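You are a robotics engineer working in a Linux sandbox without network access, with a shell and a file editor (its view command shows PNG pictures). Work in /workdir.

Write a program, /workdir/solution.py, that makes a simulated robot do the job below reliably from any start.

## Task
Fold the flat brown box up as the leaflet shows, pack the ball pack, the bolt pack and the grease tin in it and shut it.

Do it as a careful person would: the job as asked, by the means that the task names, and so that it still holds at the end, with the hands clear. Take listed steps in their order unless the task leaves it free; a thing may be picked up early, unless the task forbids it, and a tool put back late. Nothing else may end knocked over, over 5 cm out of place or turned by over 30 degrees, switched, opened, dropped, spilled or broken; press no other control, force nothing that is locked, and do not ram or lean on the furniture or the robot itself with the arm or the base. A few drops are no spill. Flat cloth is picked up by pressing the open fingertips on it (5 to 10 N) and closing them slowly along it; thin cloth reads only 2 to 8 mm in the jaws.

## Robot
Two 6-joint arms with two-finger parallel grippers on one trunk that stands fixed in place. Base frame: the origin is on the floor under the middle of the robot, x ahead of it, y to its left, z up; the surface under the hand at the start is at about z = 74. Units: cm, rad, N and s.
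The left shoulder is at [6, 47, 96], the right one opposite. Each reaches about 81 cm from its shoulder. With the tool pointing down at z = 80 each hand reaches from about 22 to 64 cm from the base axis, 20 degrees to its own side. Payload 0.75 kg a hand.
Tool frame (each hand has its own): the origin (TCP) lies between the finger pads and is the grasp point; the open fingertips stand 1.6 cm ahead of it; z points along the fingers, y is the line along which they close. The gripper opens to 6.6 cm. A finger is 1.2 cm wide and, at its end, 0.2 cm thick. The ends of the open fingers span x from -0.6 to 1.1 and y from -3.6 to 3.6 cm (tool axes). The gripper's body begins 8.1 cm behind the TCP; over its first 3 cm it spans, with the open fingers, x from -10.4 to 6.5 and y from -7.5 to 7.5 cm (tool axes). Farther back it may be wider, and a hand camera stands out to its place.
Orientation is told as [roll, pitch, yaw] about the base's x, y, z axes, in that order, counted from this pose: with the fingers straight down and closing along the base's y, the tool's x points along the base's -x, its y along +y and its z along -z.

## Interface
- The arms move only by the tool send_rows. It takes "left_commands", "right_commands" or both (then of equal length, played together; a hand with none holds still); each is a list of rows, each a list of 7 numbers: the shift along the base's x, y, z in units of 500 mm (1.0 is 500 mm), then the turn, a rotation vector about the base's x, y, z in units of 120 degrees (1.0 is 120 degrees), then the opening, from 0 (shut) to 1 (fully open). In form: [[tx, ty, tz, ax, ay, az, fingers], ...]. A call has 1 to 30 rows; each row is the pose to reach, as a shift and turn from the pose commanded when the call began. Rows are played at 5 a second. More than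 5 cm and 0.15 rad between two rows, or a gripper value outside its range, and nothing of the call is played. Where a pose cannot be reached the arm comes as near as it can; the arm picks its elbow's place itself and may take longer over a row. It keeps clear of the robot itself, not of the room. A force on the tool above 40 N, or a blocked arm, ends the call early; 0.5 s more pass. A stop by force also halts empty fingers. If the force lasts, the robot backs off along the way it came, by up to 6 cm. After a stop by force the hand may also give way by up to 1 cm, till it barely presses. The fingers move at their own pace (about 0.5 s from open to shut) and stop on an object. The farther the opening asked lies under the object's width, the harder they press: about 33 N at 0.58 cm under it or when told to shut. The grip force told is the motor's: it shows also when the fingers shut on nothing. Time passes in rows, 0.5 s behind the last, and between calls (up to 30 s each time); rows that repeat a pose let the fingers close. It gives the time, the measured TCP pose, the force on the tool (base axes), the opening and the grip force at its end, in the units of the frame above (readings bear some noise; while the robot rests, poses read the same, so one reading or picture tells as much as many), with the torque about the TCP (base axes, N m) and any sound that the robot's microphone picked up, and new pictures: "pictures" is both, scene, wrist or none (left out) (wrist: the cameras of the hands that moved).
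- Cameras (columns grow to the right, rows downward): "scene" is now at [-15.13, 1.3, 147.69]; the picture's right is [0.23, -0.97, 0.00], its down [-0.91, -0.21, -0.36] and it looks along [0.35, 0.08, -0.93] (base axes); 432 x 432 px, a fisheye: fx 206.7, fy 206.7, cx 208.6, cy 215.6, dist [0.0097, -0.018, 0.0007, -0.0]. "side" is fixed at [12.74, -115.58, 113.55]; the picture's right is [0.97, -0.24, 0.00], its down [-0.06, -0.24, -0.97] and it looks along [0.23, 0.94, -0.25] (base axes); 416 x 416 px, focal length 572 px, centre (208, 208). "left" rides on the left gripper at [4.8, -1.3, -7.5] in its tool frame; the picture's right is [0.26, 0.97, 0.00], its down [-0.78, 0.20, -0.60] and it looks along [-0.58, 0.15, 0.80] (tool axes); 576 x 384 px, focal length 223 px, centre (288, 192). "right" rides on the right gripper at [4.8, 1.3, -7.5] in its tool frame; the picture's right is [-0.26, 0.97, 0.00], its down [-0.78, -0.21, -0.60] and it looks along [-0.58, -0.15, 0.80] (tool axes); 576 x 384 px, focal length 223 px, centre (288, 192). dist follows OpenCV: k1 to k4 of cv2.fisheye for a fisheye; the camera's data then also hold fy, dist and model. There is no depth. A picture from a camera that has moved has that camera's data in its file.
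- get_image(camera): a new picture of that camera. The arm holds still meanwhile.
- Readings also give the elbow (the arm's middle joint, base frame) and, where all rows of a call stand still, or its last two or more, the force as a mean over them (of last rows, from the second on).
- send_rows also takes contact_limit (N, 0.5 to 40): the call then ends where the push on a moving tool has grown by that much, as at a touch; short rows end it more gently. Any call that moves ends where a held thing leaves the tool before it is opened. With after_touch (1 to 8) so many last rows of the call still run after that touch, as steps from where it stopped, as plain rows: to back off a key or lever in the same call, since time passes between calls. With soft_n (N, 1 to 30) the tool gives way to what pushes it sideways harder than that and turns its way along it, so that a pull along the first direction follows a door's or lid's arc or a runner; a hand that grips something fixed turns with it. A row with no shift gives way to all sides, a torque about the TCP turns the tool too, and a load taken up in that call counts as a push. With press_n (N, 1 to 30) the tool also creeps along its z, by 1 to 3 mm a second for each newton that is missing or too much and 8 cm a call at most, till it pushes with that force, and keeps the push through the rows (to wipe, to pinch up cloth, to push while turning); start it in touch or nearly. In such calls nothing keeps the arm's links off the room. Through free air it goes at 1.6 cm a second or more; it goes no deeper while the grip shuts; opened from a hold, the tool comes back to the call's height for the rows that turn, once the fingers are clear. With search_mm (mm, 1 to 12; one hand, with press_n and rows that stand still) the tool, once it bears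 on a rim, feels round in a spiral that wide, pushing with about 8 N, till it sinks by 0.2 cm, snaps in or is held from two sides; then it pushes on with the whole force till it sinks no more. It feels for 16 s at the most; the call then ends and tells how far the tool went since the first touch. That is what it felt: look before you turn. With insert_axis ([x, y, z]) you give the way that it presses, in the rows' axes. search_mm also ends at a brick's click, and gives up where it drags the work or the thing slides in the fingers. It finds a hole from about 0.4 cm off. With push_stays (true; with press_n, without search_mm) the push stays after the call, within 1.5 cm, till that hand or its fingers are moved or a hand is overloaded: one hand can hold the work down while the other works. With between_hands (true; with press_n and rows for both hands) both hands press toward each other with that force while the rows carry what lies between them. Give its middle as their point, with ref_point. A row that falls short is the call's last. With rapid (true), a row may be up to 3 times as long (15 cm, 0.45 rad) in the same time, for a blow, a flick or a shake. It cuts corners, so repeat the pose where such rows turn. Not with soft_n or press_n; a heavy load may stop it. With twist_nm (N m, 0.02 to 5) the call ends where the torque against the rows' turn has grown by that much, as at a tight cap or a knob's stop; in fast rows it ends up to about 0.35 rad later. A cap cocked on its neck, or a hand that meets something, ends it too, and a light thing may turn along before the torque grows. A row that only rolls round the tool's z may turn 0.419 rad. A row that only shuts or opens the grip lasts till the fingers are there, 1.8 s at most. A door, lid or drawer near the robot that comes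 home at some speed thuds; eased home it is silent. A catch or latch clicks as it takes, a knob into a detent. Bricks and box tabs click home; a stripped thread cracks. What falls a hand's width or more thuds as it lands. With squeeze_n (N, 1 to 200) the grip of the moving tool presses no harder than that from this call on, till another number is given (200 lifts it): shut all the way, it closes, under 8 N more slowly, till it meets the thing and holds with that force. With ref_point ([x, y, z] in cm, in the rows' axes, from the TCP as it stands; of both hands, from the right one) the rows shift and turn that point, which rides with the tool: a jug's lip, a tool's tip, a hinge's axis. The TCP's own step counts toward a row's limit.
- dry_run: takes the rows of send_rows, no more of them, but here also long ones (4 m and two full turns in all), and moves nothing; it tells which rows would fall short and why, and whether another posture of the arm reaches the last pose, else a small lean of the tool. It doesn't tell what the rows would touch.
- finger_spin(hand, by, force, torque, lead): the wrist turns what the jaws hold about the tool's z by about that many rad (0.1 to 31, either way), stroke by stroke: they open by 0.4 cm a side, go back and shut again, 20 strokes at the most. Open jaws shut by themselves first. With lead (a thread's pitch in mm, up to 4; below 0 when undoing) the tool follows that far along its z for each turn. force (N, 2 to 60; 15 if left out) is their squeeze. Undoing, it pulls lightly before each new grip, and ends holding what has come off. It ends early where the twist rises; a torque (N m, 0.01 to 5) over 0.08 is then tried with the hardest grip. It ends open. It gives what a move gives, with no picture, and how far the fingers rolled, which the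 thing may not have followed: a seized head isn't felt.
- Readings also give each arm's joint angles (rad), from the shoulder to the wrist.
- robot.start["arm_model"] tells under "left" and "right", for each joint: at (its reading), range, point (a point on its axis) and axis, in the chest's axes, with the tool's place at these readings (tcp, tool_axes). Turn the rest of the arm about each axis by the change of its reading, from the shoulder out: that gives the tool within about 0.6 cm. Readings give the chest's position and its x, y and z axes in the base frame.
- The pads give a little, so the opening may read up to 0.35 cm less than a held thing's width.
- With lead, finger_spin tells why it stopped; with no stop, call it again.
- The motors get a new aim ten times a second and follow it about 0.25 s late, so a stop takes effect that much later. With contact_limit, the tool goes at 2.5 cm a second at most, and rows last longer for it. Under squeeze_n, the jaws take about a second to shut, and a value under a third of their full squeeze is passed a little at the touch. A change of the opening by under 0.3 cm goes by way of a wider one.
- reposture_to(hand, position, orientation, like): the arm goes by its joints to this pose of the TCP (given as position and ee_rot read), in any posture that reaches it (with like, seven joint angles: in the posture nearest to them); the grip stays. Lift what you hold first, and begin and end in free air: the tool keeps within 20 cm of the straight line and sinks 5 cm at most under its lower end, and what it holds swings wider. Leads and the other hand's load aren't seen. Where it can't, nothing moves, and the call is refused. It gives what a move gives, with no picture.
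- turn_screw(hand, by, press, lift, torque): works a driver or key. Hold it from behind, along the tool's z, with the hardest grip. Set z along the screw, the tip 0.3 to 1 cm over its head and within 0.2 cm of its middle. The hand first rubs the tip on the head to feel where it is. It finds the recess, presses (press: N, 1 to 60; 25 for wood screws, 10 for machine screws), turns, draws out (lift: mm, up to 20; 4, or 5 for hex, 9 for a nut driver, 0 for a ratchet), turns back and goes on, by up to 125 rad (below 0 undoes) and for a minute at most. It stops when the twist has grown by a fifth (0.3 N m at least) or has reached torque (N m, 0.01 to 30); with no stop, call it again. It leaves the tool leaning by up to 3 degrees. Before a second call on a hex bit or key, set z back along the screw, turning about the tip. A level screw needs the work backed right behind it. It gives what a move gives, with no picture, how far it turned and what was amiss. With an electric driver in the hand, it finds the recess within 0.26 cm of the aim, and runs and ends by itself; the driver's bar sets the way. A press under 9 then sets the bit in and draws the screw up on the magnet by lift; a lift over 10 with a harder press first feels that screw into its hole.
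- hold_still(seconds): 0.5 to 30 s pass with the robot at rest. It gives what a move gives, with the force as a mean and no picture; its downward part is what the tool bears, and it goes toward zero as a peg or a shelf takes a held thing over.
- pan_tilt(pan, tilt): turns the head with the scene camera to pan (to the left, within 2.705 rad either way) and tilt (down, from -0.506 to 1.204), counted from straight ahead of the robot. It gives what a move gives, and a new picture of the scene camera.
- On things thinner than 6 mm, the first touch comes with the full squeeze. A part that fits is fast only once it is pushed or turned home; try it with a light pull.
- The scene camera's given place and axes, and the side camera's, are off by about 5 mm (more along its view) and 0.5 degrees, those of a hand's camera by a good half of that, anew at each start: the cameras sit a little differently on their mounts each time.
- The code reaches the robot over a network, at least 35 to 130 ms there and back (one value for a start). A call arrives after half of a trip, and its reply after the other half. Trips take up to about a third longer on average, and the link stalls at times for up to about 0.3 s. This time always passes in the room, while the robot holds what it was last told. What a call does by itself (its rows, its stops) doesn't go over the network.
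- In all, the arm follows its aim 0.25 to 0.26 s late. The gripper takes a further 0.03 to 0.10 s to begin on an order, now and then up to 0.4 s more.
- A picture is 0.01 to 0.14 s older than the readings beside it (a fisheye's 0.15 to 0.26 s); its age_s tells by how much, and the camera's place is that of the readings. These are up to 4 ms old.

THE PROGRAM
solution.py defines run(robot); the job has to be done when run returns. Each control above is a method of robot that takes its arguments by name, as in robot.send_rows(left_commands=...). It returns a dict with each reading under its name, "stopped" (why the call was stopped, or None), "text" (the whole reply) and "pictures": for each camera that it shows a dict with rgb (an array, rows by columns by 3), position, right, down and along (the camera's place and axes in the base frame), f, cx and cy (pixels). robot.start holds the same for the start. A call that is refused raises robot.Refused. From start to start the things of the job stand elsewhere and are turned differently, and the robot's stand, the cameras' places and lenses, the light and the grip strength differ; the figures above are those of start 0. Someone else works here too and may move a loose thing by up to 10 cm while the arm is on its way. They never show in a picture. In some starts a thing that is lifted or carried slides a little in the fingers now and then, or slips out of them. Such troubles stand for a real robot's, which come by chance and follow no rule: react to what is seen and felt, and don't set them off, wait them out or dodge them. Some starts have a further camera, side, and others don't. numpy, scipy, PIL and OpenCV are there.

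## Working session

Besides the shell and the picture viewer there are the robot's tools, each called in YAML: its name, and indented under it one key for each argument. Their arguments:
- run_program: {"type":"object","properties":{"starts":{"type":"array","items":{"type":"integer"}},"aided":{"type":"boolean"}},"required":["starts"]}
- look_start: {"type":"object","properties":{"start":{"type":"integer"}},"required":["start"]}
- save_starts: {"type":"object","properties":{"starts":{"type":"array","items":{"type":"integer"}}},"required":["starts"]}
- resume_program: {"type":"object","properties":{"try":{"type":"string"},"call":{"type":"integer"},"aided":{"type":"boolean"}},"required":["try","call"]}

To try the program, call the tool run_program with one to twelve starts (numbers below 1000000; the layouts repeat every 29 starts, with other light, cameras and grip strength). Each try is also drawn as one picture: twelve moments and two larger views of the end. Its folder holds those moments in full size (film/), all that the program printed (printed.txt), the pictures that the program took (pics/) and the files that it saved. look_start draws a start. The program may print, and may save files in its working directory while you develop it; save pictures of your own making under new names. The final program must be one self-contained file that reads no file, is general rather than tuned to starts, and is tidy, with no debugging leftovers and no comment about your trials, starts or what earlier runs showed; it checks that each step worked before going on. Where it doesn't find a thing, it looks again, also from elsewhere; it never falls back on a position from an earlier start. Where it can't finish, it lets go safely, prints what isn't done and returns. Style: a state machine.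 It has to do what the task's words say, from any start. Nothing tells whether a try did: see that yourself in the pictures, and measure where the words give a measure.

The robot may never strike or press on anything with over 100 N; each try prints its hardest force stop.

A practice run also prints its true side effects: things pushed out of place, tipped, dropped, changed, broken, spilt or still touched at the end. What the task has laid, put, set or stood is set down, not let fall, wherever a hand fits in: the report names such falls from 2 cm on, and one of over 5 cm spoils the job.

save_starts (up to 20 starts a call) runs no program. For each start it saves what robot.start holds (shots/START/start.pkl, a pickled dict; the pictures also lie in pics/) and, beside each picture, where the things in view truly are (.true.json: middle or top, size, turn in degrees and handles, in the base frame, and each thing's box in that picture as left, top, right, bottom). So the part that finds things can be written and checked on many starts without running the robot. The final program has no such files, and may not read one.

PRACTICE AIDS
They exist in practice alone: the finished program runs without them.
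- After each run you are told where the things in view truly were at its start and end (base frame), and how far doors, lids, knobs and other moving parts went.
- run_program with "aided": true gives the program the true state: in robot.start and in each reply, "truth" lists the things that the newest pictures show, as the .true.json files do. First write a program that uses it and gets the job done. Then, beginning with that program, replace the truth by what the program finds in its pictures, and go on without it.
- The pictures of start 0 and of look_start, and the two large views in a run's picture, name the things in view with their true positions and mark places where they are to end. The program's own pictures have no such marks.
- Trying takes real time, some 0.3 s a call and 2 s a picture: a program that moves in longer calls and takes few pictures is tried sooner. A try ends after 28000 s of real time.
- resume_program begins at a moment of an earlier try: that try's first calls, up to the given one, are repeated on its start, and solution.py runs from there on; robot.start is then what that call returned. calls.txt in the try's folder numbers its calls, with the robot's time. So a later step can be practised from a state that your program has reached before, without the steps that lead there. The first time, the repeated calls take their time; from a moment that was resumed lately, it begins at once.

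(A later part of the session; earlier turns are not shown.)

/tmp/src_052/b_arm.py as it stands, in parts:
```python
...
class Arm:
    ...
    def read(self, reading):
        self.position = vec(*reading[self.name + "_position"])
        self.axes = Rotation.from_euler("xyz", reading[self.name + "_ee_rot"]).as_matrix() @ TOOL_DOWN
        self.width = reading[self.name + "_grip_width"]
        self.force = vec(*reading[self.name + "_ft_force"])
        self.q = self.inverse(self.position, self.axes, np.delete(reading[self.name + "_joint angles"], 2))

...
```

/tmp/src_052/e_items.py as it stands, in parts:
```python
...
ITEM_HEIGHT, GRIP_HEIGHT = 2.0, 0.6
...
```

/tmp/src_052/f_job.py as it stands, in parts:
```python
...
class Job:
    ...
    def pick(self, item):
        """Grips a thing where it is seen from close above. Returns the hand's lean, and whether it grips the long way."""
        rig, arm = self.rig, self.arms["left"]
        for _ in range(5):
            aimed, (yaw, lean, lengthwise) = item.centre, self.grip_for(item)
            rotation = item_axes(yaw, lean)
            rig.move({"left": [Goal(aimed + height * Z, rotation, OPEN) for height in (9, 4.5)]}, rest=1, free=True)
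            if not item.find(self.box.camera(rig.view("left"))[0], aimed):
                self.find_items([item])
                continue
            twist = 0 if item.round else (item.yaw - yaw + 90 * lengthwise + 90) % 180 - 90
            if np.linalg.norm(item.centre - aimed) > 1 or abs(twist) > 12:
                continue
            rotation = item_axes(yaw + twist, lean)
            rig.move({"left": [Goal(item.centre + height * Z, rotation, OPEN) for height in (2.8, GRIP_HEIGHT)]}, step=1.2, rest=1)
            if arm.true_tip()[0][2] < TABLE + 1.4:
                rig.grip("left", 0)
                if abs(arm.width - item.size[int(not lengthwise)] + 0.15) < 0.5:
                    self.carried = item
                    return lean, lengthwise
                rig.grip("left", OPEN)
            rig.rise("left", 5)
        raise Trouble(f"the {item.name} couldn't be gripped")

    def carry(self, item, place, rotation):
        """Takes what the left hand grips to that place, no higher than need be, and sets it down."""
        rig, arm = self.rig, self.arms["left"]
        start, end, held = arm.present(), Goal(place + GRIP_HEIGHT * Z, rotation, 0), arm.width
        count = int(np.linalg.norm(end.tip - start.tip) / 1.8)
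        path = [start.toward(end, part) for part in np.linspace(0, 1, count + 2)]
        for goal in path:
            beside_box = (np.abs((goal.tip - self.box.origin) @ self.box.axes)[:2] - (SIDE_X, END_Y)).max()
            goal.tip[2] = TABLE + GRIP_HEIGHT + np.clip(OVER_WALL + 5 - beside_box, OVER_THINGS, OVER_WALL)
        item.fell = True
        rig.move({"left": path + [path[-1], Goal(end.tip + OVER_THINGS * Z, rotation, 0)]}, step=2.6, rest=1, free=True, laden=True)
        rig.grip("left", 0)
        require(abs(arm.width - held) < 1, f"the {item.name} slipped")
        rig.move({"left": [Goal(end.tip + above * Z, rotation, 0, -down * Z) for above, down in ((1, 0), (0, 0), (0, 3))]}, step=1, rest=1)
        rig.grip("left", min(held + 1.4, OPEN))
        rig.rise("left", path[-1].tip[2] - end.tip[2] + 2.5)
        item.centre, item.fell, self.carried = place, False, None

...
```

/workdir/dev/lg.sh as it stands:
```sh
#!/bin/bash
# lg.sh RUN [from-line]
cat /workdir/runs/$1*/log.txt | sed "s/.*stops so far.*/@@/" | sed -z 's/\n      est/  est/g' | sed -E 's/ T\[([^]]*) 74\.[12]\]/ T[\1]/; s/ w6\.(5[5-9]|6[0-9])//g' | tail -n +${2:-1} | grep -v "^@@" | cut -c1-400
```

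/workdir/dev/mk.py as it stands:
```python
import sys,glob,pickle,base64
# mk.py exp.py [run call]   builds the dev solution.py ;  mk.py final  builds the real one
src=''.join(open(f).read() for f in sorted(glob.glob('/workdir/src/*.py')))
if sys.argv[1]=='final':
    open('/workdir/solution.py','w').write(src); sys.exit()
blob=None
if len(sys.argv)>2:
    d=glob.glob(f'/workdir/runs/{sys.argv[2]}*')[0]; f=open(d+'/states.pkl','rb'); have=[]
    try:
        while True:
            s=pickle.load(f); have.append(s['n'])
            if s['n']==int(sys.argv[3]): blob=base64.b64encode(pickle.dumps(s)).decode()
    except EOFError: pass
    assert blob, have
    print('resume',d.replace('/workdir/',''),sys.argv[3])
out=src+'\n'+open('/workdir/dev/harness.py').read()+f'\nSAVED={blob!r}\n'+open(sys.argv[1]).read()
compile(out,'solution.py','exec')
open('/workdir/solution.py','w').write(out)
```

```bash
cd /workdir; sed -n 1,200p dev/harness.py
```

```text
# ---------------------------------------------------------------- DEV HARNESS
import pickle, base64, json, time
LOG = open('log.txt', 'a')
def log(*a): print(*a, file=LOG, flush=True)
def f2(v, n=2): return '[' + ' '.join(f'{x:.{n}f}' for x in np.ravel(v)) + ']'
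TRUE_NAME = {'back wall': 'back wall', 'right back ear': 'near back ear', 'left back ear': 'far back ear', 'right front ear': 'near front ear', 'left front ear': 'far front ear', 'right side': 'near side', 'left side': 'far side', 'lid': 'lid', 'right lid wing': 'near wing', 'left lid wing': 'far wing', 'front wall': 'front wall', 'wall top': 'wall top', 'inner wall': 'inner wall', 'lid flap': 'flap'}
def short(n): return {"far wing":"FWG","near wing":"NWG"}.get(n) or ("".join(w[0] for w in n.split()).upper() if " " in n else n)
class DEV: n = 0; truth = {}; job = None; angles = {}; clock = 0; hist = []; state = ''
class DevRobot:
    def __init__(s, robot):
        s._r = robot; s.start = robot.start; s.Refused = robot.Refused; s._truth(robot.start)
    def _truth(s, r):
        DEV.clock = r.get('clock', DEV.clock)
        for t in r.get('truth') or []:
            n = t['name'].replace('flat brown box ', ''); DEV.truth[n] = t
            if n in TRUE_NAME: DEV.angles[TRUE_NAME[n]] = t['now']
    def __getattr__(s, name):
        f = getattr(s._r, name)
        def call(**k):
            dump()
            if name == 'send_rows' and DEV.state in FILM: k['pictures'] = 'wrist'
            try: r = f(**k)
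            except s._r.Refused as e:
                log(DEV.n, 'REFUSED', name, e); raise
            DEV.n += 1; s._truth(r)
            for l in r['text'].split('\n'):
                if l.strip() and not l.startswith(('clock', 'left_', 'right_', 'chest', 'head', 'left joints', 'right joints', 'truth', 'taken', 'stops so far')): log(DEV.n, '  !', l[:260])
            return r
        return call
def plain(o):
    if isinstance(o, Goal): return ('Goal', o.__dict__)
    if isinstance(o, Table): return ('Table', {k: (v.astype(np.float16) if k == 'room' else v) for k, v in o.__dict__.items()})
    if isinstance(o, Item): return None
    if isinstance(o, list) and o and isinstance(o[0], Item): return ('Items', [{k: v for k, v in i.__dict__.items() if k != 'tint'} for i in o])
    return o
def state():
    j = DEV.job; g = j.rig
    return dict(n=DEV.n, clicks=g.clicks, state=DEV.state, arms={h: {k: plain(v) for k, v in a.__dict__.items()} for h, a in g.arms.items()},
                box={k: v for k, v in g.box.__dict__.items() if k != 'arms'}, truth=DEV.truth, angles=DEV.angles,
                job={k: plain(v) for k, v in j.__dict__.items() if k not in ('rig', 'box', 'arms', 'robot')})
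PENDING = {}
def dump():
    if DEV.job is not None and DEV.n in PENDING:
        with open('states.pkl', 'ab') as f: pickle.dump(PENDING.pop(DEV.n), f)
def mark():
    if DEV.job is not None: PENDING[DEV.n] = pickle.loads(pickle.dumps(state()))
def restore(j, blob):
    s = pickle.loads(base64.b64decode(blob)); DEV.n = s['n']; DEV.truth = s['truth']; DEV.angles = s['angles']; j.rig.clicks = s.get('clicks', 0)
    def un(v):
        if not (isinstance(v, tuple) and len(v) == 2 and isinstance(v[0], str)): return v
        if v[0] == 'Goal': return Goal(**v[1])
        if v[0] == 'Table': t = Table.__new__(Table); t.__dict__.update(v[1]); return t
        if v[0] == 'Items':
            out = things_to_pack()
            for i, d in zip(out, v[1]): i.__dict__.update({k: w for k, w in d.items() if k != 'berth'})
            return out
        return v
    for h, d in s['arms'].items(): j.rig.arms[h].__dict__.update({k: un(v) for k, v in d.items()})
    j.rig.box.__dict__.update(s['box']); j.__dict__.update({k: un(v) for k, v in s['job'].items()})
def status():
    b = DEV.job.rig.box; t = DEV.truth.get('flat brown box'); o = f'est{f2(b.x[:2],1)} {np.degrees(b.x[2]):.1f}'
    if t: o += f" T{f2(t['centre'],1)} {t['yaw']%360-180:.0f}" + (f" tilt{t['tilt']}" if t['tilt'] else '')
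    for c in CREASES:
        if abs(b.angle(c)) > 2 or abs(DEV.angles.get(c, 0)) > 2: o += f" {short(c)}={b.angle(c):.0f}" + (f"/{DEV.angles[c]:.0f}" if c in DEV.angles else '')
    return o
_move = Rig.move
def move(self, paths, *a, **k):
    try: return _move(self, paths, *a, **k)
    except Trouble as e:
        log(DEV.n, 'STOP', e); raise
    finally:
        o = f'{DEV.n} t={DEV.clock:.0f}'
        for h in (HANDS if VERBOSE > 1 else paths):
            arm = self.arms[h]; B = self.box.axes; p, R = arm.true_tip()
            o += f" |{h[0]} {f2(self.tip(h))} d{f2((p-arm.goal.tip)@B)} e{np.degrees(np.linalg.norm(rotvec(R@arm.goal.rotation.T))):.1f} F{f2(arm.force@B,0)} w{arm.width:.2f}"
        log(o); mark()
        if DEV.state in FILM: log('     ', status())
Rig.move = move
_update = Tracker.update
def update(self, view, *a, **k):
    r = _update(self, view, *a, **k)
    if DEV.job is not None: log(DEV.n, 'see', view.name, r, status()); mark()
    return r
Tracker.update = update
_wait = Rig.wait
def wait(self, s): _wait(self, s); mark()
Rig.wait = wait
_view = Rig.view
def view(self, c):
    v = _view(self, c); mark(); return v
Rig.view = view
VERBOSE = 1
_find = Item.find
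def find(self, *a, **k):
    r = _find(self, *a, **k); t = DEV.truth.get(self.name)
    if r: log(DEV.n, 'item', self.name, f2(self.centre[:2], 1), self.yaw, *((f2(t['centre'], 1), (t['yaw'] + 90) % 180 - 90) if t else ())); mark()
    return r
Item.find = find
def peek(cam='scene'):
    DEV.job.rig.view(cam); log(DEV.n, 'peek', cam, status())
def traced(cls, name, label):
    f = getattr(cls, name)
    def g(self, *a, **k):
        r = f(self, *a, **k); log(DEV.n, label, *[x for x in a if isinstance(x, (str, dict, int, float))], '->', round(float(r), 2)); return r
    setattr(cls, name, g)
traced(Tracker, 'favours', 'favours'); traced(Job, 'pry', 'pry'); traced(Hinge, 'angle', 'hinge'); traced(Tracker, 'search', 'search')
_init = Job.__init__
def init(self, robot):
    _init(self, robot); DEV.job = self
    if SAVED: restore(self, SAVED)
Job.__init__ = init
_states_of = states_of
def states_of(job):
    states = _states_of(job); order = list(states); skip = set(order[:order.index(BEGIN)]) if BEGIN else set()
    def wrap(name, action):
        def f():
            if name in skip: skip.discard(name); return
            if name == UNTIL: raise KeyboardInterrupt
            DEV.state = name; mark(); log('==', name, DEV.n, f't={DEV.clock:.0f}')
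            if name in BEFORE: BEFORE.pop(name)(job)
            try: action()
            except Trouble as e: log('== TROUBLE', name, DEV.n, e); raise
            if PEEK and not FAKE: peek('scene')
        return f
    return {n: (wrap(n, a), b) for n, (a, b) in states.items()}
_run = run
def run(robot):
    try:
        if 'experiment' in globals(): experiment(Job(DevRobot(robot)))
        else: _run(DevRobot(robot))
    except KeyboardInterrupt: pass
    except Exception:
        import traceback; log(traceback.format_exc())
    finally: dump(); log('END', DEV.n, f't={DEV.clock:.0f}', status())
FILM = (); FAKE = False; BEGIN = UNTIL = None; PEEK = True; BEFORE = {}
def sync(*names):
    """dev only: take crease angles from the truth"""
    for c in names or CREASES:
        if c in DEV.angles: DEV.job.box.expect(c, DEV.angles[c], 3 if abs(DEV.angles[c]) > 1 else 0.2)
    mark()
```

```bash
cd /workdir; python3 dev/ov.py 052_start16 2 640 012_left 029_left 048_scene 054_left; python3 - <<'E'
import re
print(open('/workdir/runs/052_start16/printed.txt').read()[:1500])
E
```

```text
Trouble in 'clear the way': stopped in row 5 (left hand): the force on the tool passed its limit at 47 N (the readings are from after the stop); the commanded pose is now the measured one
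The box is folded, packed and shut.
```

View /workdir/v/o.png

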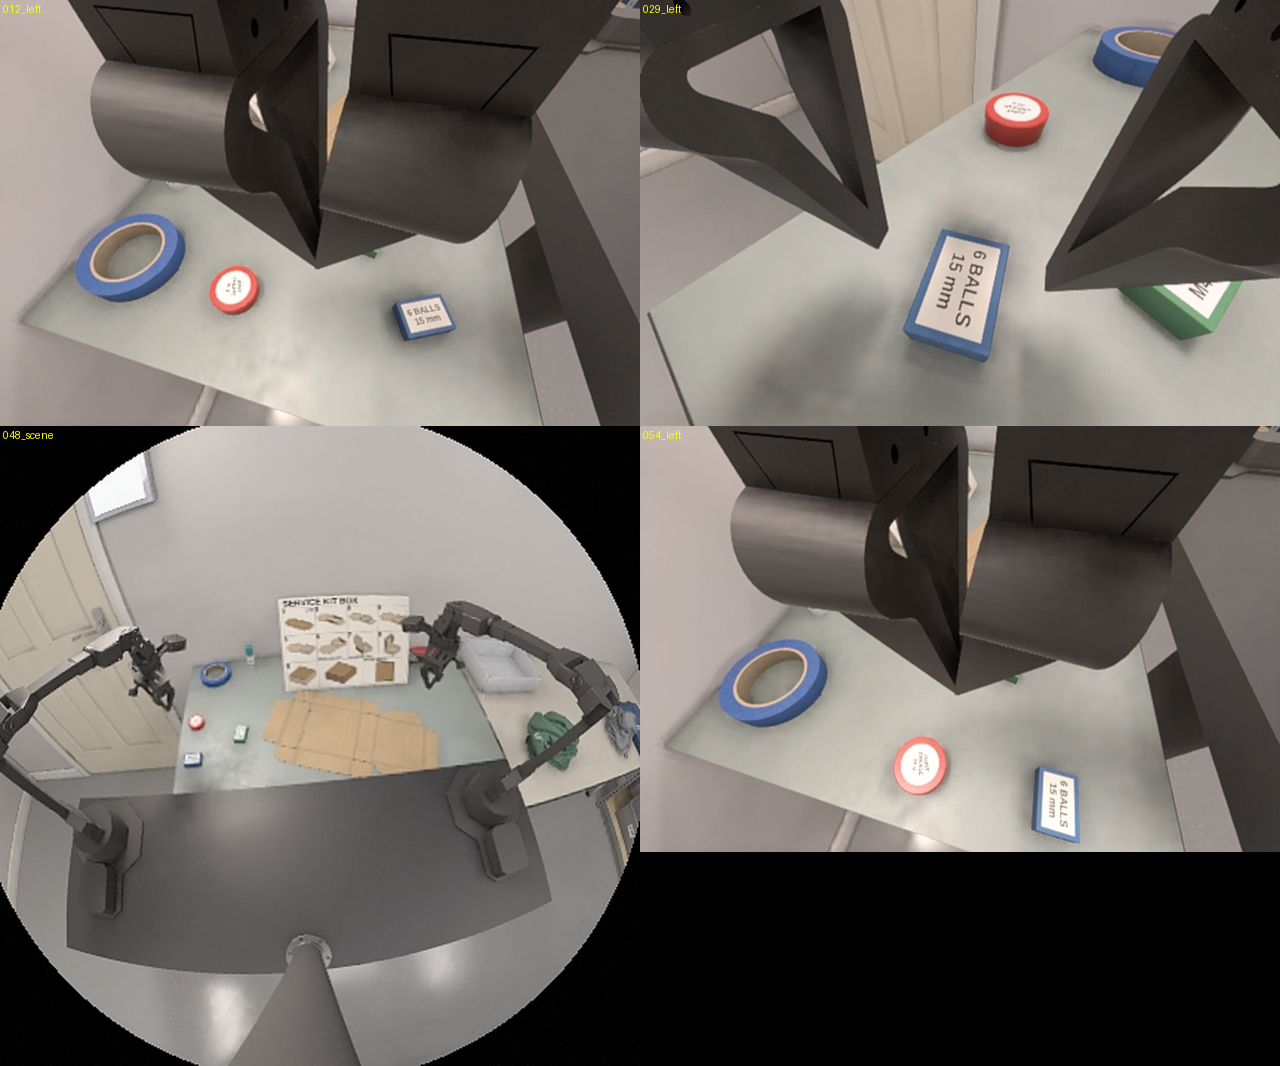

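```bash
cd /workdir; python3 - <<'E'
p='src/f_job.py'; s=open(p).read()
s=s.replace("for height in (2.8, GRIP_HEIGHT)]}, step=1.2, rest=1)","for height in (2.8, GRIP_HEIGHT)]}, step=0.6, rest=1)")
s=s.replace("for above, down in ((1, 0), (0, 0), (0, 3))]}, step=1, rest=1)","for above, down in ((1, 0), (0, 0), (0, 3))]}, step=0.5, rest=1)")
open(p,'w').write(s)
E
for s in 5 6 10 11 13 14 15 16; do echo "--- $s"; dev/lg.sh 052_start$s | awk '/== tuck in the wings/,/== tuck in the flap/' | grep -E "favours|^[0-9]+ t=" | cut -c1-170 | sed -n '2,3p;5,8p'; dev/lg.sh 052_start$s | awk '/== take the hands/,0' | grep -E "favours|END" | cut -c1-250; done
```

```text
--- 5
378 t=691 |r [4.78 -2.78 13.83] d[0.11 -0.00 -0.10] e0.3 F[11 3 -2] |l [-7.07 -0.65 12.94] d[0.61 0.16 0.02] e0.9 F[-6 7 1] w0.00
379 t=695 |r [5.02 0.78 9.92] d[0.35 -0.16 0.27] e0.3 F[5 -2 5] |l [-7.48 2.20 7.53] d[0.21 0.15 -0.20] e1.1 F[-4 1 1] w0.00
384 t=704 |l [-0.24 8.94 2.53] d[-0.24 0.19 0.03] e0.5 F[-3 4 1]
386 favours {'far wing': 88} {'far wing': 45} -> 0.96
386 favours {'near wing': 88} {'near wing': 45} -> 0.79
405 favours {'lid': 91} {'lid': 74} -> 0.88
END 406 t=745 est[39.1 -3.5] 7.6 T[38.8 -4.1] 7 FS=92/90 NS=90/90 FFE=89/90 NFE=89/90 FBE=85/90 NBE=83/90 FW=90/90 WT=89/88 IW=90/91 BW=91/90 lid=87/92 FWG=88/88 NWG=87/88 flap=88/88
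--- 6
412 t=714 |r [4.68 -2.79 13.82] d[0.00 -0.01 -0.11] e0.2 F[11 4 -2] |l [-7.14 -0.64 12.97] d[0.54 0.15 0.04] e0.9 F[-5 8 0] w0.00
413 t=718 |r [5.02 0.78 9.88] d[0.34 -0.21 0.29] e0.3 F[4 -1 6] |l [-7.44 2.50 7.40] d[0.25 0.40 -0.27] e0.9 F[-4 4 1] w0.00
418 t=727 |l [-0.34 8.74 2.57] d[-0.34 -0.01 0.07] e0.4 F[-3 4 2]
420 favours {'far wing': 88} {'far wing': 45} -> 0.95
420 favours {'near wing': 88} {'near wing': 45} -> 0.62
439 favours {'lid': 91} {'lid': 74} -> 0.89
END 440 t=768 est[38.2 -3.2] 6.3 T[38.4 -3.5] 5 FS=92/90 NS=90/90 FFE=90/90 NFE=90/90 FBE=85/90 NBE=83/90 FW=90/90 WT=89/90 IW=90/90 BW=91/90 lid=87/92 FWG=88/88 NWG=88/88 flap=88/88
--- 10
406 t=710 |r [4.66 -2.91 14.05] d[-0.01 0.00 0.03] e0.5 F[12 3 -2] |l [-7.10 -0.82 13.18] d[0.58 0.11 0.15] e1.0 F[-4 7 0] w0.00
407 t=714 |r [4.85 0.79 10.07] d[0.17 -0.16 0.43] e0.2 F[6 -1 6] |l [-7.50 2.15 7.70] d[0.18 0.08 -0.02] e0.9 F[-5 1 0] w0.00
412 t=723 |l [-0.02 8.78 2.63] d[-0.02 0.03 0.13] e0.6 F[-3 4 2]
414 favours {'far wing': 88} {'far wing': 45} -> 0.97
414 favours {'near wing': 88} {'near wing': 45} -> 0.79
433 favours {'lid': 91} {'lid': 74} -> 0.89
END 434 t=764 est[38.8 -3.6] 7.2 T[38.5 -3.7] 7 FS=92/90 NS=90/90 FFE=89/90 NFE=90/90 FBE=85/90 NBE=84/90 FW=90/90 WT=89/88 IW=90/91 BW=91/90 lid=87/92 FWG=88/88 NWG=88/88 flap=88/88
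--- 11
403 t=739 |r [4.72 -2.86 13.80] d[0.05 -0.12 -0.11] e0.3 F[12 3 -3] |l [-7.11 -0.52 12.98] d[0.58 0.24 0.07] e0.8 F[-4 7 -0] w0.00
404 t=743 |r [5.01 0.70 9.84] d[0.34 -0.30 0.26] e0.6 F[4 -3 5] |l [-7.46 2.40 7.40] d[0.22 0.29 -0.25] e0.7 F[-4 0 0] w0.00
409 t=752 |l [-0.24 8.75 2.51] d[-0.24 -0.00 0.01] e0.7 F[-4 5 2]
411 favours {'far wing': 88} {'far wing': 45} -> 0.97
411 favours {'near wing': 88} {'near wing': 45} -> 0.77
430 favours {'lid': 91} {'lid': 74} -> 0.92
END 431 t=794 est[38.6 -3.7] 4.6 T[38.5 -4.0] 4 FS=92/90 NS=90/90 FFE=89/90 NFE=89/90 FBE=85/90 NBE=83/90 FW=90/90 WT=89/88 IW=90/91 BW=91/90 lid=87/92 FWG=88/88 NWG=88/88 flap=88/88
--- 13
395 t=707 |r [4.64 -2.94 13.92] d[-0.03 -0.04 -0.08] e0.4 F[11 2 -2] |l [-7.05 -0.72 13.07] d[0.64 0.20 0.06] e0.9 F[-5 9 0] w0.00
396 t=710 |r [4.72 0.82 9.97] d[0.05 -0.10 0.30] e0.2 F[4 -2 4] |l [-7.34 2.33 7.53] d[0.34 0.29 -0.22] e1.0 F[-3 1 1] w0.00
401 t=719 |l [-0.16 8.71 2.56] d[-0.16 -0.04 0.06] e0.7 F[-2 4 2]
403 favours {'far wing': 88} {'far wing': 45} -> 0.96
403 favours {'near wing': 88} {'near wing': 45} -> 0.7
422 favours {'lid': 91} {'lid': 74} -> 0.89
END 423 t=760 est[38.6 -3.1] 6.2 T[38.9 -3.5] 5 FS=90/90 NS=91/90 FFE=90/90 NFE=89/90 FBE=85/90 NBE=83/90 FW=90/90 WT=89/88 IW=90/91 BW=91/90 lid=86/92 FWG=88/88 NWG=87/88 flap=88/88
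--- 14
394 t=709 |r [4.78 -2.66 13.69] d[0.10 -0.02 -0.16] e0.6 F[11 2 -2] |l [-7.02 -0.37 12.86] d[0.66 0.29 0.00] e0.7 F[-4 8 -0] w0.00
395 t=713 |r [4.90 0.74 9.60] d[0.22 -0.34 0.13] e0.5 F[4 -3 4] |l [-7.39 2.53 7.43] d[0.30 0.35 -0.13] e1.0 F[-3 2 -0] w0.00
400 t=722 |l [-0.29 8.83 2.55] d[-0.29 0.08 0.05] e0.7 F[-4 3 2]
402 favours {'far wing': 88} {'far wing': 45} -> 0.96
402 favours {'near wing': 88} {'near wing': 45} -> 0.7
421 favours {'lid': 91} {'lid': 74} -> 0.84
END 422 t=763 est[38.7 -3.7] 4.9 T[39.0 -3.3] 5 FS=92/90 NS=90/90 FFE=89/90 NFE=89/90 FBE=84/90 NBE=84/90 FW=90/90 WT=89/89 IW=90/91 BW=91/90 lid=86/92 FWG=88/88 NWG=88/88 flap=88/88
--- 15
421 t=741 |r [4.73 -2.56 13.81] d[0.05 0.07 -0.03] e0.2 F[10 2 -2] |l [-7.17 -0.45 12.87] d[0.51 0.20 0.04] e0.9 F[-4 7 -0] w0.01
422 t=744 |r [4.97 0.84 9.79] d[0.30 -0.20 0.27] e0.7 F[5 -1 5] |l [-7.66 2.35 7.36] d[0.02 0.20 -0.24] e1.0 F[-4 1 1] w0.01
427 t=754 |l [-0.29 8.82 2.47] d[-0.29 0.07 -0.03] e0.6 F[-3 4 2]
429 favours {'far wing': 88} {'far wing': 45} -> 0.96
429 favours {'near wing': 88} {'near wing': 45} -> 0.73
448 favours {'lid': 91} {'lid': 74} -> 0.83
END 449 t=795 est[38.4 -3.9] 7.0 T[38.4 -3.8] 7 FS=92/90 NS=90/90 FFE=89/90 NFE=90/90 FBE=84/90 NBE=83/90 FW=90/90 WT=89/89 IW=90/90 BW=91/90 lid=87/92 FWG=88/88 NWG=88/88 flap=88/88
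--- 16
436 t=786 |r [4.68 -2.53 13.78] d[0.01 0.08 -0.06] e0.5 F[11 3 -3] |l [-7.14 -0.44 12.84] d[0.54 0.20 0.03] e0.7 F[-4 7 0] w0.00
437 t=790 |r [4.80 1.01 9.83] d[0.13 -0.03 0.32] e0.3 F[3 -3 7] |l [-7.38 2.38 7.41] d[0.30 0.23 -0.18] e0.7 F[-3 0 0] w0.00
442 t=799 |l [-0.25 8.82 2.52] d[-0.25 0.07 0.02] e0.6 F[-2 4 2]
444 favours {'far wing': 88} {'far wing': 45} -> 0.97
444 favours {'near wing': 88} {'near wing': 45} -> 0.62
463 favours {'lid': 91} {'lid': 74} -> 0.9
END 464 t=840 est[38.3 -3.2] 5.1 T[37.8 -3.3] 5 FS=92/90 NS=89/90 FFE=89/90 NFE=89/90 FBE=84/90 NBE=83/90 FW=90/90 WT=89/88 IW=90/91 BW=91/90 lid=87/92 FWG=88/88 NWG=88/88 flap=88/88
```

```bash
cd /workdir; dev/lg.sh 052_start11 | awk '/== pack the ball/,/== tip the lid/' | cut -c1-150 | grep -v "see \|peek"
```

```text
== pack the ball pack 336 t=625
337 t=629 |l [4.95 22.51 21.08] d[-0.02 -0.03 0.08] e0.2 F[5 -4 0] w0.00
338 item ball pack [57.6 28.4] -74.0 [57.8 27.9 75.0] -75.0
341 t=633 |l [20.17 22.68 4.44] d[-0.13 0.04 -0.06] e0.6 F[-1 -0 1]
342 item ball pack [57.6 28.5] -74.0 [57.8 27.9 75.0] -75.0
343 t=635 |l [20.35 22.60 0.69] d[0.04 -0.14 0.09] e0.1 F[-1 -0 3]
344 t=636 |l [20.33 22.60 0.50] d[0.03 -0.15 -0.10] e0.2 F[7 -3 6] w3.74
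345 t=642 |l [-3.03 2.73 3.66] d[-0.03 0.03 -0.02] e0.3 F[0 0 1] w3.74
346 t=643 |l [-3.05 2.76 3.63] d[-0.02 0.02 -0.03] e0.1 F[-0 -1 2] w3.74
347 t=645 |l [-2.94 2.82 0.78] d[0.06 0.12 -0.10] e0.3 F[2 -2 9] w3.74
348 t=646 |l [-3.05 3.01 0.54] d[-0.05 0.31 -0.34] e0.4 F[2 -1 2] w5.12
349 t=648 |l [-2.78 2.73 10.43] d[0.22 0.03 0.03] e0.4 F[-0 0 -3] w5.12
350 item ball pack [34.7 8.4] -90.0 [34.6 8.2 75.3] -90.0
== pack the bolt pack 351 t=648
352 t=651 |l [4.72 22.56 20.96] d[0.02 0.08 -0.04] e0.5 F[0 -0 -3] w0.01
354 t=653 |l [4.38 9.30 21.03] d[-0.16 -0.18 0.03] e0.4 F[-6 5 -1] w0.01
356 t=657 |l [-7.21 16.69 21.04] d[0.16 0.06 0.04] e0.6 F[4 -4 0] w0.01
357 item bolt pack [30.9 33.0] -90.0 [31.0 32.7 75.0] -90.0
360 t=662 |l [-6.28 27.55 4.51] d[-0.12 -0.13 0.01] e0.2 F[0 -0 2]
361 item bolt pack [30.7 32.9] -90.0 [31.0 32.7 75.0] -90.0
362 t=664 |l [-6.41 27.66 0.70] d[-0.04 0.08 0.10] e0.2 F[2 -1 2]
363 t=666 |l [-6.50 27.76 0.66] d[-0.13 0.17 0.06] e0.3 F[-2 -0 5] w3.30
364 t=670 |l [3.19 2.82 3.74] d[0.09 0.12 0.06] e0.4 F[1 -1 1] w3.30
365 t=672 |l [3.11 2.88 3.62] d[-0.08 0.06 -0.12] e0.2 F[1 -0 2] w3.30
366 t=673 |l [3.27 2.78 1.37] d[0.17 0.08 0.49] e0.6 F[-3 4 12] w3.30
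367 t=675 |l [3.03 3.03 0.46] d[-0.07 0.33 -0.42] e0.5 F[1 -1 3] w4.72
368 t=677 |l [3.19 2.74 10.29] d[0.09 0.04 -0.11] e0.5 F[-1 1 -3] w4.72
369 item bolt pack [40.8 8.2] -90.0 [40.8 7.8 75.3] -89.0
== pack the grease tin 370 t=677
371 t=680 |l [4.81 22.46 21.08] d[-0.04 -0.03 0.08] e0.2 F[6 -3 -0] w0.00
372 item grease tin [44.9 30.2] 0.0 [45.0 29.8 75.0] 44.0
375 t=683 |l [7.33 24.75 4.48] d[-0.06 -0.00 -0.02] e0.3 F[0 -0 1]
376 item grease tin [44.8 30.2] 0.0 [45.0 29.8 75.0] 44.0
377 t=684 |l [7.23 24.74 0.62] d[-0.06 -0.01 0.02] e0.2 F[1 -0 2]
378 t=686 |l [7.24 24.78 0.60] d[-0.05 0.02 0.00] e0.3 F[1 -2 5] w5.16
379 t=691 |l [-0.04 -3.54 3.56] d[-0.04 -0.04 -0.12] e0.3 F[1 -1 2] w5.16
380 t=692 |l [-0.11 -3.51 3.50] d[-0.07 0.03 -0.06] e0.1 F[1 -1 2] w5.16
381 t=694 |l [-0.15 -3.44 0.90] d[-0.15 0.06 0.02] e0.3 F[-4 7 6] w5.16
382 t=696 |l [-0.24 -3.30 0.49] d[-0.24 0.20 -0.39] e0.3 F[-0 1 2]
383 t=698 |l [-0.06 -3.50 10.41] d[-0.06 0.00 0.01] e0.2 F[0 -0 -3]
384 item grease tin [37.6 1.8] 0.0 [37.5 1.6 75.3] 44.0
== tip the lid over 385 t=698
```

```bash
cd /workdir; python3 dev/mk.py dev/full.py && timeout 500 python3 dev/fake.py 10 | tail -3
```

```text
== tuck in the wings 365 t=710;  left box near wing=1.5 right box far wing=1.5
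== tuck in the flap 377 t=734; == press the lid shut 385 t=749;  gap=2.5
== take the hands away and see that it stays shut 390 t=764; END 393 t=776 est[37.5 -4.0] 0.0 FS=90 NS=90 FFE=90 NFE=90 F;
```

run_program:
  starts: [17,18,19,9,0,1,2,3,4,7,8,12]
  aided: true

```text
start 17: the program ran to its end; ended at 835 s after 467 calls; force stops 0; side effects: none; picture: runs/053_start17/film.png
truly, at the start (base frame, cm): flat brown box middle [41.3, -7.7, 74.1], turned -176.0 degrees; ball pack middle [38.9, 20.0, 75.0], turned -5.0 degrees; flat brown box inside top [41.3, -7.9, 74.3], turned -176.0 degrees; bolt pack middle [43.9, 30.0, 75.0], turned -43.0 degrees; grease tin middle [56.6, 18.8, 75.0], turned 65.0 degrees; flat brown box right side middle [30.0, -8.4, 74.1], turned to -0.0 degrees (shut 90.0, open 0.0); flat brown box right front ear middle [29.3, 2.3, 74.1], turned to -0.0 degrees (shut 90.0, open 0.0); flat brown box front wall middle [40.6, 3.1, 74.1], turned to -0.0 degrees (shut 90.0, open 0.0); flat brown box wall top middle [40.4, 6.1, 74.1], turned to -0.0 degrees (shut 90.0, open 0.0); flat brown box right back ear middle [30.7, -19.2, 74.1], turned to 0.0 degrees (shut 90.0, open 0.0); flat brown box back wall middle [42.0, -18.5, 74.1], turned to -0.0 degrees (shut 90.0, open 0.0); flat brown box inner wall middle [40.2, 9.0, 74.1], turned to -0.0 degrees (shut 90.0, open 0.0); flat brown box left side middle [52.6, -7.0, 74.1], turned to -0.0 degrees (shut 90.0, open 0.0); flat brown box left front ear middle [51.9, 3.8, 74.1], turned to -0.0 degrees (shut 90.0, open 0.0); flat brown box left back ear middle [53.3, -17.7, 74.1], turned to 0.0 degrees (shut 90.0, open 0.0); flat brown box right lid wing middle [32.5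, -29.8, 74.1], turned to 0.0 degrees (shut 90.0, open 0.0)
truly, at the end (base frame, cm): flat brown box middle [37.7, -3.3, 74.1], turned -172.0 degrees; ball pack middle [34.6, -0.8, 75.3], turned -83.0 degrees; flat brown box inside top [37.8, -3.5, 74.3], turned -172.0 degrees; bolt pack middle [40.8, -0.1, 75.3], turned -82.0 degrees; grease tin middle [38.6, -6.7, 75.3], turned 64.0 degrees; flat brown box wall top middle [36.7, 4.5, 79.5], turned to 88.8 degrees (shut 90.0, open 0.0); flat brown box front wall middle [36.7, 4.8, 76.8], turned to 89.5 degrees (shut 90.0, open 0.0); flat brown box left front ear middle [42.4, 5.2, 76.8], turned to 89.6 degrees (shut 90.0, open 0.0); flat brown box inner wall middle [36.8, 4.1, 76.9], turned to 90.4 degrees (shut 90.0, open 0.0); flat brown box right back ear middle [33.1, -11.8, 76.8], turned to 90.0 degrees (shut 90.0, open 0.0); flat brown box back wall middle [38.8, -11.4, 76.8], turned to 90.5 degrees (shut 90.0, open 0.0); flat brown box lid flap middle [36.8, 3.8, 76.6], turned to 88.2 degrees (shut 90.0, open 0.0); flat brown box right front ear middle [31.0, 3.7, 76.8], turned to 89.6 degrees (shut 90.0, open 0.0); flat brown box left back ear middle [44.5, -10.3, 76.8], turned to 90.0 degrees (shut 90.0, open 0.0); flat brown box lid middle [37.8, -3.8, 79.1], turned to 92.0 degrees (shut 90.0, open 0.0); flat brown box right lid wing middle [29.6, -4.6, 77.1], turned to 88.0 degrees (shut 90.0, open 0.0)
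truly, parts that move: flat brown box right side turns from 90 (shut) to 0 (open) degrees: -0 at the start, -0.3 to 153.3 on the way, 89.7 at the end; flat brown box right front ear turns from 90 (shut) to 0 (open) degrees: -0 at the start, -53.8 to 144.3 on the way, 89.6 at the end; flat brown box front wall turns from 90 (shut) to 0 (open) degrees: -0 at the start, -0 to 90.5 on the way, 89.5 at the end; flat brown box wall top turns from 90 (shut) to 0 (open) degrees: -0 at the start, -0.3 to 96.7 on the way, 88.8 at the end; flat brown box right back ear turns from 90 (shut) to 0 (open) degrees: 0 at the start, -53.7 to 144.9 on the way, 90 at the end; flat brown box back wall turns from 90 (shut) to 0 (open) degrees: -0 at the start, -1.1 to 90.5 on the way, 90.5 at the end; flat brown box inner wall turns from 90 (shut) to 0 (open) degrees: -0 at the start, -0.1 to 108.8 on the way, 90.4 at the end; flat brown box left side turns from 90 (shut) to 0 (open) degrees: -0 at the start, -0 to 157.9 on the way, 89.8 at the end
Trouble in 'clear the way': stopped in row 16 (left hand): the held thing left the tool; the commanded pose is now the measured one
Trouble in 'pack the grease tin': stopped in row 11 (left hand): the held thing left the tool; the commanded pose is now the measured one
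The box is folded, packed and shut.

start 18: the program ran to its end; ended at 460 s after 248 calls; force stops 0; side effects: kit box on the floor; picture: runs/053_start18/film.png
truly, at the start (base frame, cm): flat brown box middle [45.2, -8.1, 74.1], turned -172.0 degrees; ball pack middle [33.9, 22.5, 75.0], turned -78.0 degrees; flat brown box inside top [45.2, -8.3, 74.3], turned -172.0 degrees; bolt pack middle [39.7, 14.8, 75.0], turned -101.0 degrees; grease tin middle [61.4, 27.2, 75.0], turned 112.0 degrees; flat brown box right side middle [34.0, -9.7, 74.1], turned to -0.0 degrees (shut 90.0, open 0.0); flat brown box right front ear middle [32.5, 0.9, 74.1], turned to -0.0 degrees (shut 90.0, open 0.0); flat brown box front wall middle [43.7, 2.6, 74.1], turned to -0.0 degrees (shut 90.0, open 0.0); flat brown box wall top middle [43.2, 5.6, 74.1], turned to -0.0 degrees (shut 90.0, open 0.0); flat brown box right back ear middle [35.5, -20.3, 74.1], turned to 0.0 degrees (shut 90.0, open 0.0); flat brown box inner wall middle [42.8, 8.5, 74.1], turned to -0.0 degrees (shut 90.0, open 0.0); flat brown box back wall middle [46.7, -18.8, 74.1], turned to -0.0 degrees (shut 90.0, open 0.0); flat brown box left side middle [56.4, -6.5, 74.1], turned to -0.0 degrees (shut 90.0, open 0.0); flat brown box left front ear middle [54.9, 4.1, 74.1], turned to -0.0 degrees (shut 90.0, open 0.0); flat brown box right lid wing middle [38.1, -30.8, 74.1], turned to 0.0 degrees (shut 90.0, open 0.0); flat brown box left back ear middle [57.9, -17.1, 74.1], turned to 0.0 degrees (shut 90.0, open 0.0)
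truly, at the end (base frame, cm): flat brown box middle [22.0, 53.4, 0.2], turned -162.0 degrees; ball pack middle [37.9, 28.7, 75.0], turned -90.0 degrees; flat brown box inside top [22.1, 53.3, 0.3], turned -162.0 degrees; bolt pack middle [46.1, 27.0, 75.0], turned -89.0 degrees; grease tin middle [61.4, 27.2, 75.0], turned 112.0 degrees; leaflet middle [74.7, -9.1, 87.3], turned -91.0 degrees; masking tape middle [77.0, 34.0, 75.2], turned -90.0 degrees; glue stick middle [80.0, 21.0, 78.8], turned -90.0 degrees; stapler arm middle [78.5, -44.1, 78.1], turned to -0.0 degrees (shut 0.0, open 9.0)
truly, parts that move: flat brown box right side turns from 90 (shut) to 0 (open) degrees: -0 at the start, -0.6 to 151.7 on the way, 90.4 at the end; flat brown box right front ear turns from 90 (shut) to 0 (open) degrees: -0 at the start, -48.1 to 144.4 on the way, 85.8 at the end; flat brown box front wall turns from 90 (shut) to 0 (open) degrees: -0 at the start, -1.1 to 90.5 on the way, -0.7 at the end; flat brown box wall top turns from 90 (shut) to 0 (open) degrees: -0 at the start, -0.3 to 18.1 on the way, 3.5 at the end; flat brown box right back ear turns from 90 (shut) to 0 (open) degrees: 0 at the start, -48 to 145 on the way, 84.4 at the end; flat brown box inner wall turns from 90 (shut) to 0 (open) degrees: -0 at the start, -0 to 122.5 on the way, 44.5 at the end; flat brown box back wall turns from 90 (shut) to 0 (open) degrees: -0 at the start, -2.8 to 2.2 on the way, -2.8 at the end; flat brown box left side turns from 90 (shut) to 0 (open) degrees: -0 at the start, -0 to 157.8 on the way, 89 at the end
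Trouble in 'lock its tabs': the tabs didn't click home
Trouble in 'roll the front wall over the ears': a hand fell short
Trouble in 'roll the front wall over the ears': a hand fell short
Trouble in 'roll the front wall over the ears': a hand fell short
Trouble in 'roll the front wall over the ears': a hand fell short
Not done: roll the front wall over the ears, lock its tabs, fold the far wing, fold the near wing, fold the flap, raise the lid, pack the ball pack, pack the bolt pack, pack the grease tin, tip the lid over, tuck in the wings, tuck in the flap, press the lid shut, take the hands away and see that it stays shut

start 19: the program ran to its end; ended at 812 s after 460 calls; force stops 0; side effects: none; picture: runs/053_start19/film.png
truly, at the start (base frame, cm): flat brown box middle [35.6, -15.1, 74.1], turned 173.0 degrees; ball pack middle [59.4, 8.7, 75.0], turned 121.0 degrees; flat brown box inside top [35.6, -15.2, 74.3], turned 173.0 degrees; bolt pack middle [30.0, 10.7, 75.0], turned -87.0 degrees; grease tin middle [41.0, 23.9, 75.0], turned 159.0 degrees; flat brown box front wall middle [36.9, -4.3, 74.1], turned to -0.0 degrees (shut 90.0, open 0.0); flat brown box wall top middle [37.2, -1.3, 74.1], turned to -0.0 degrees (shut 90.0, open 0.0); flat brown box right side middle [24.4, -13.7, 74.1], turned to -0.0 degrees (shut 90.0, open 0.0); flat brown box right front ear middle [25.6, -3.1, 74.1], turned to -0.0 degrees (shut 90.0, open 0.0); flat brown box inner wall middle [37.6, 1.6, 74.1], turned to -0.0 degrees (shut 90.0, open 0.0); flat brown box left side middle [46.9, -16.4, 74.1], turned to -0.0 degrees (shut 90.0, open 0.0); flat brown box left front ear middle [48.1, -5.7, 74.1], turned to -0.0 degrees (shut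 90.0, open 0.0); flat brown box back wall middle [34.4, -25.8, 74.1], turned to -0.0 degrees (shut 90.0, open 0.0); flat brown box right back ear middle [23.2, -24.4, 74.1], turned to 0.0 degrees (shut 90.0, open 0.0); flat brown box left back ear middle [45.6, -27.0, 74.1], turned to 0.0 degrees (shut 90.0, open 0.0); leaflet middle [64.3, -18.7, 87.3], turned -89.0 degrees
truly, at the end (base frame, cm): flat brown box middle [37.8, -3.7, 74.1], turned -173.0 degrees; ball pack middle [34.9, -1.2, 75.3], turned 96.0 degrees; flat brown box inside top [37.9, -3.9, 74.3], turned -173.0 degrees; bolt pack middle [40.7, -0.3, 75.3], turned -84.0 degrees; grease tin middle [38.5, -7.2, 75.3], turned 165.0 degrees; flat brown box wall top middle [36.8, 4.1, 79.5], turned to 88.6 degrees (shut 90.0, open 0.0); flat brown box front wall middle [36.8, 4.4, 76.8], turned to 89.5 degrees (shut 90.0, open 0.0); flat brown box back wall middle [38.9, -11.8, 76.8], turned to 90.4 degrees (shut 90.0, open 0.0); flat brown box left front ear middle [42.5, 4.8, 76.8], turned to 89.6 degrees (shut 90.0, open 0.0); flat brown box inner wall middle [36.9, 3.7, 76.9], turned to 90.6 degrees (shut 90.0, open 0.0); flat brown box lid flap middle [36.9, 3.4, 76.6], turned to 88.2 degrees (shut 90.0, open 0.0); flat brown box right front ear middle [31.1, 3.3, 76.8], turned to 89.6 degrees (shut 90.0, open 0.0); flat brown box left back ear middle [44.5, -10.7, 76.8], turned to 90.0 degrees (shut 90.0, open 0.0); leaflet middle [64.3, -18.7, 87.3], turned -89.0 degrees; flat brown box lid middle [37.9, -4.1, 79.1], turned to 92.0 degrees (shut 90.0, open 0.0); masking tape middle [67.0, 24.0, 75.2], turned -90.0 degrees
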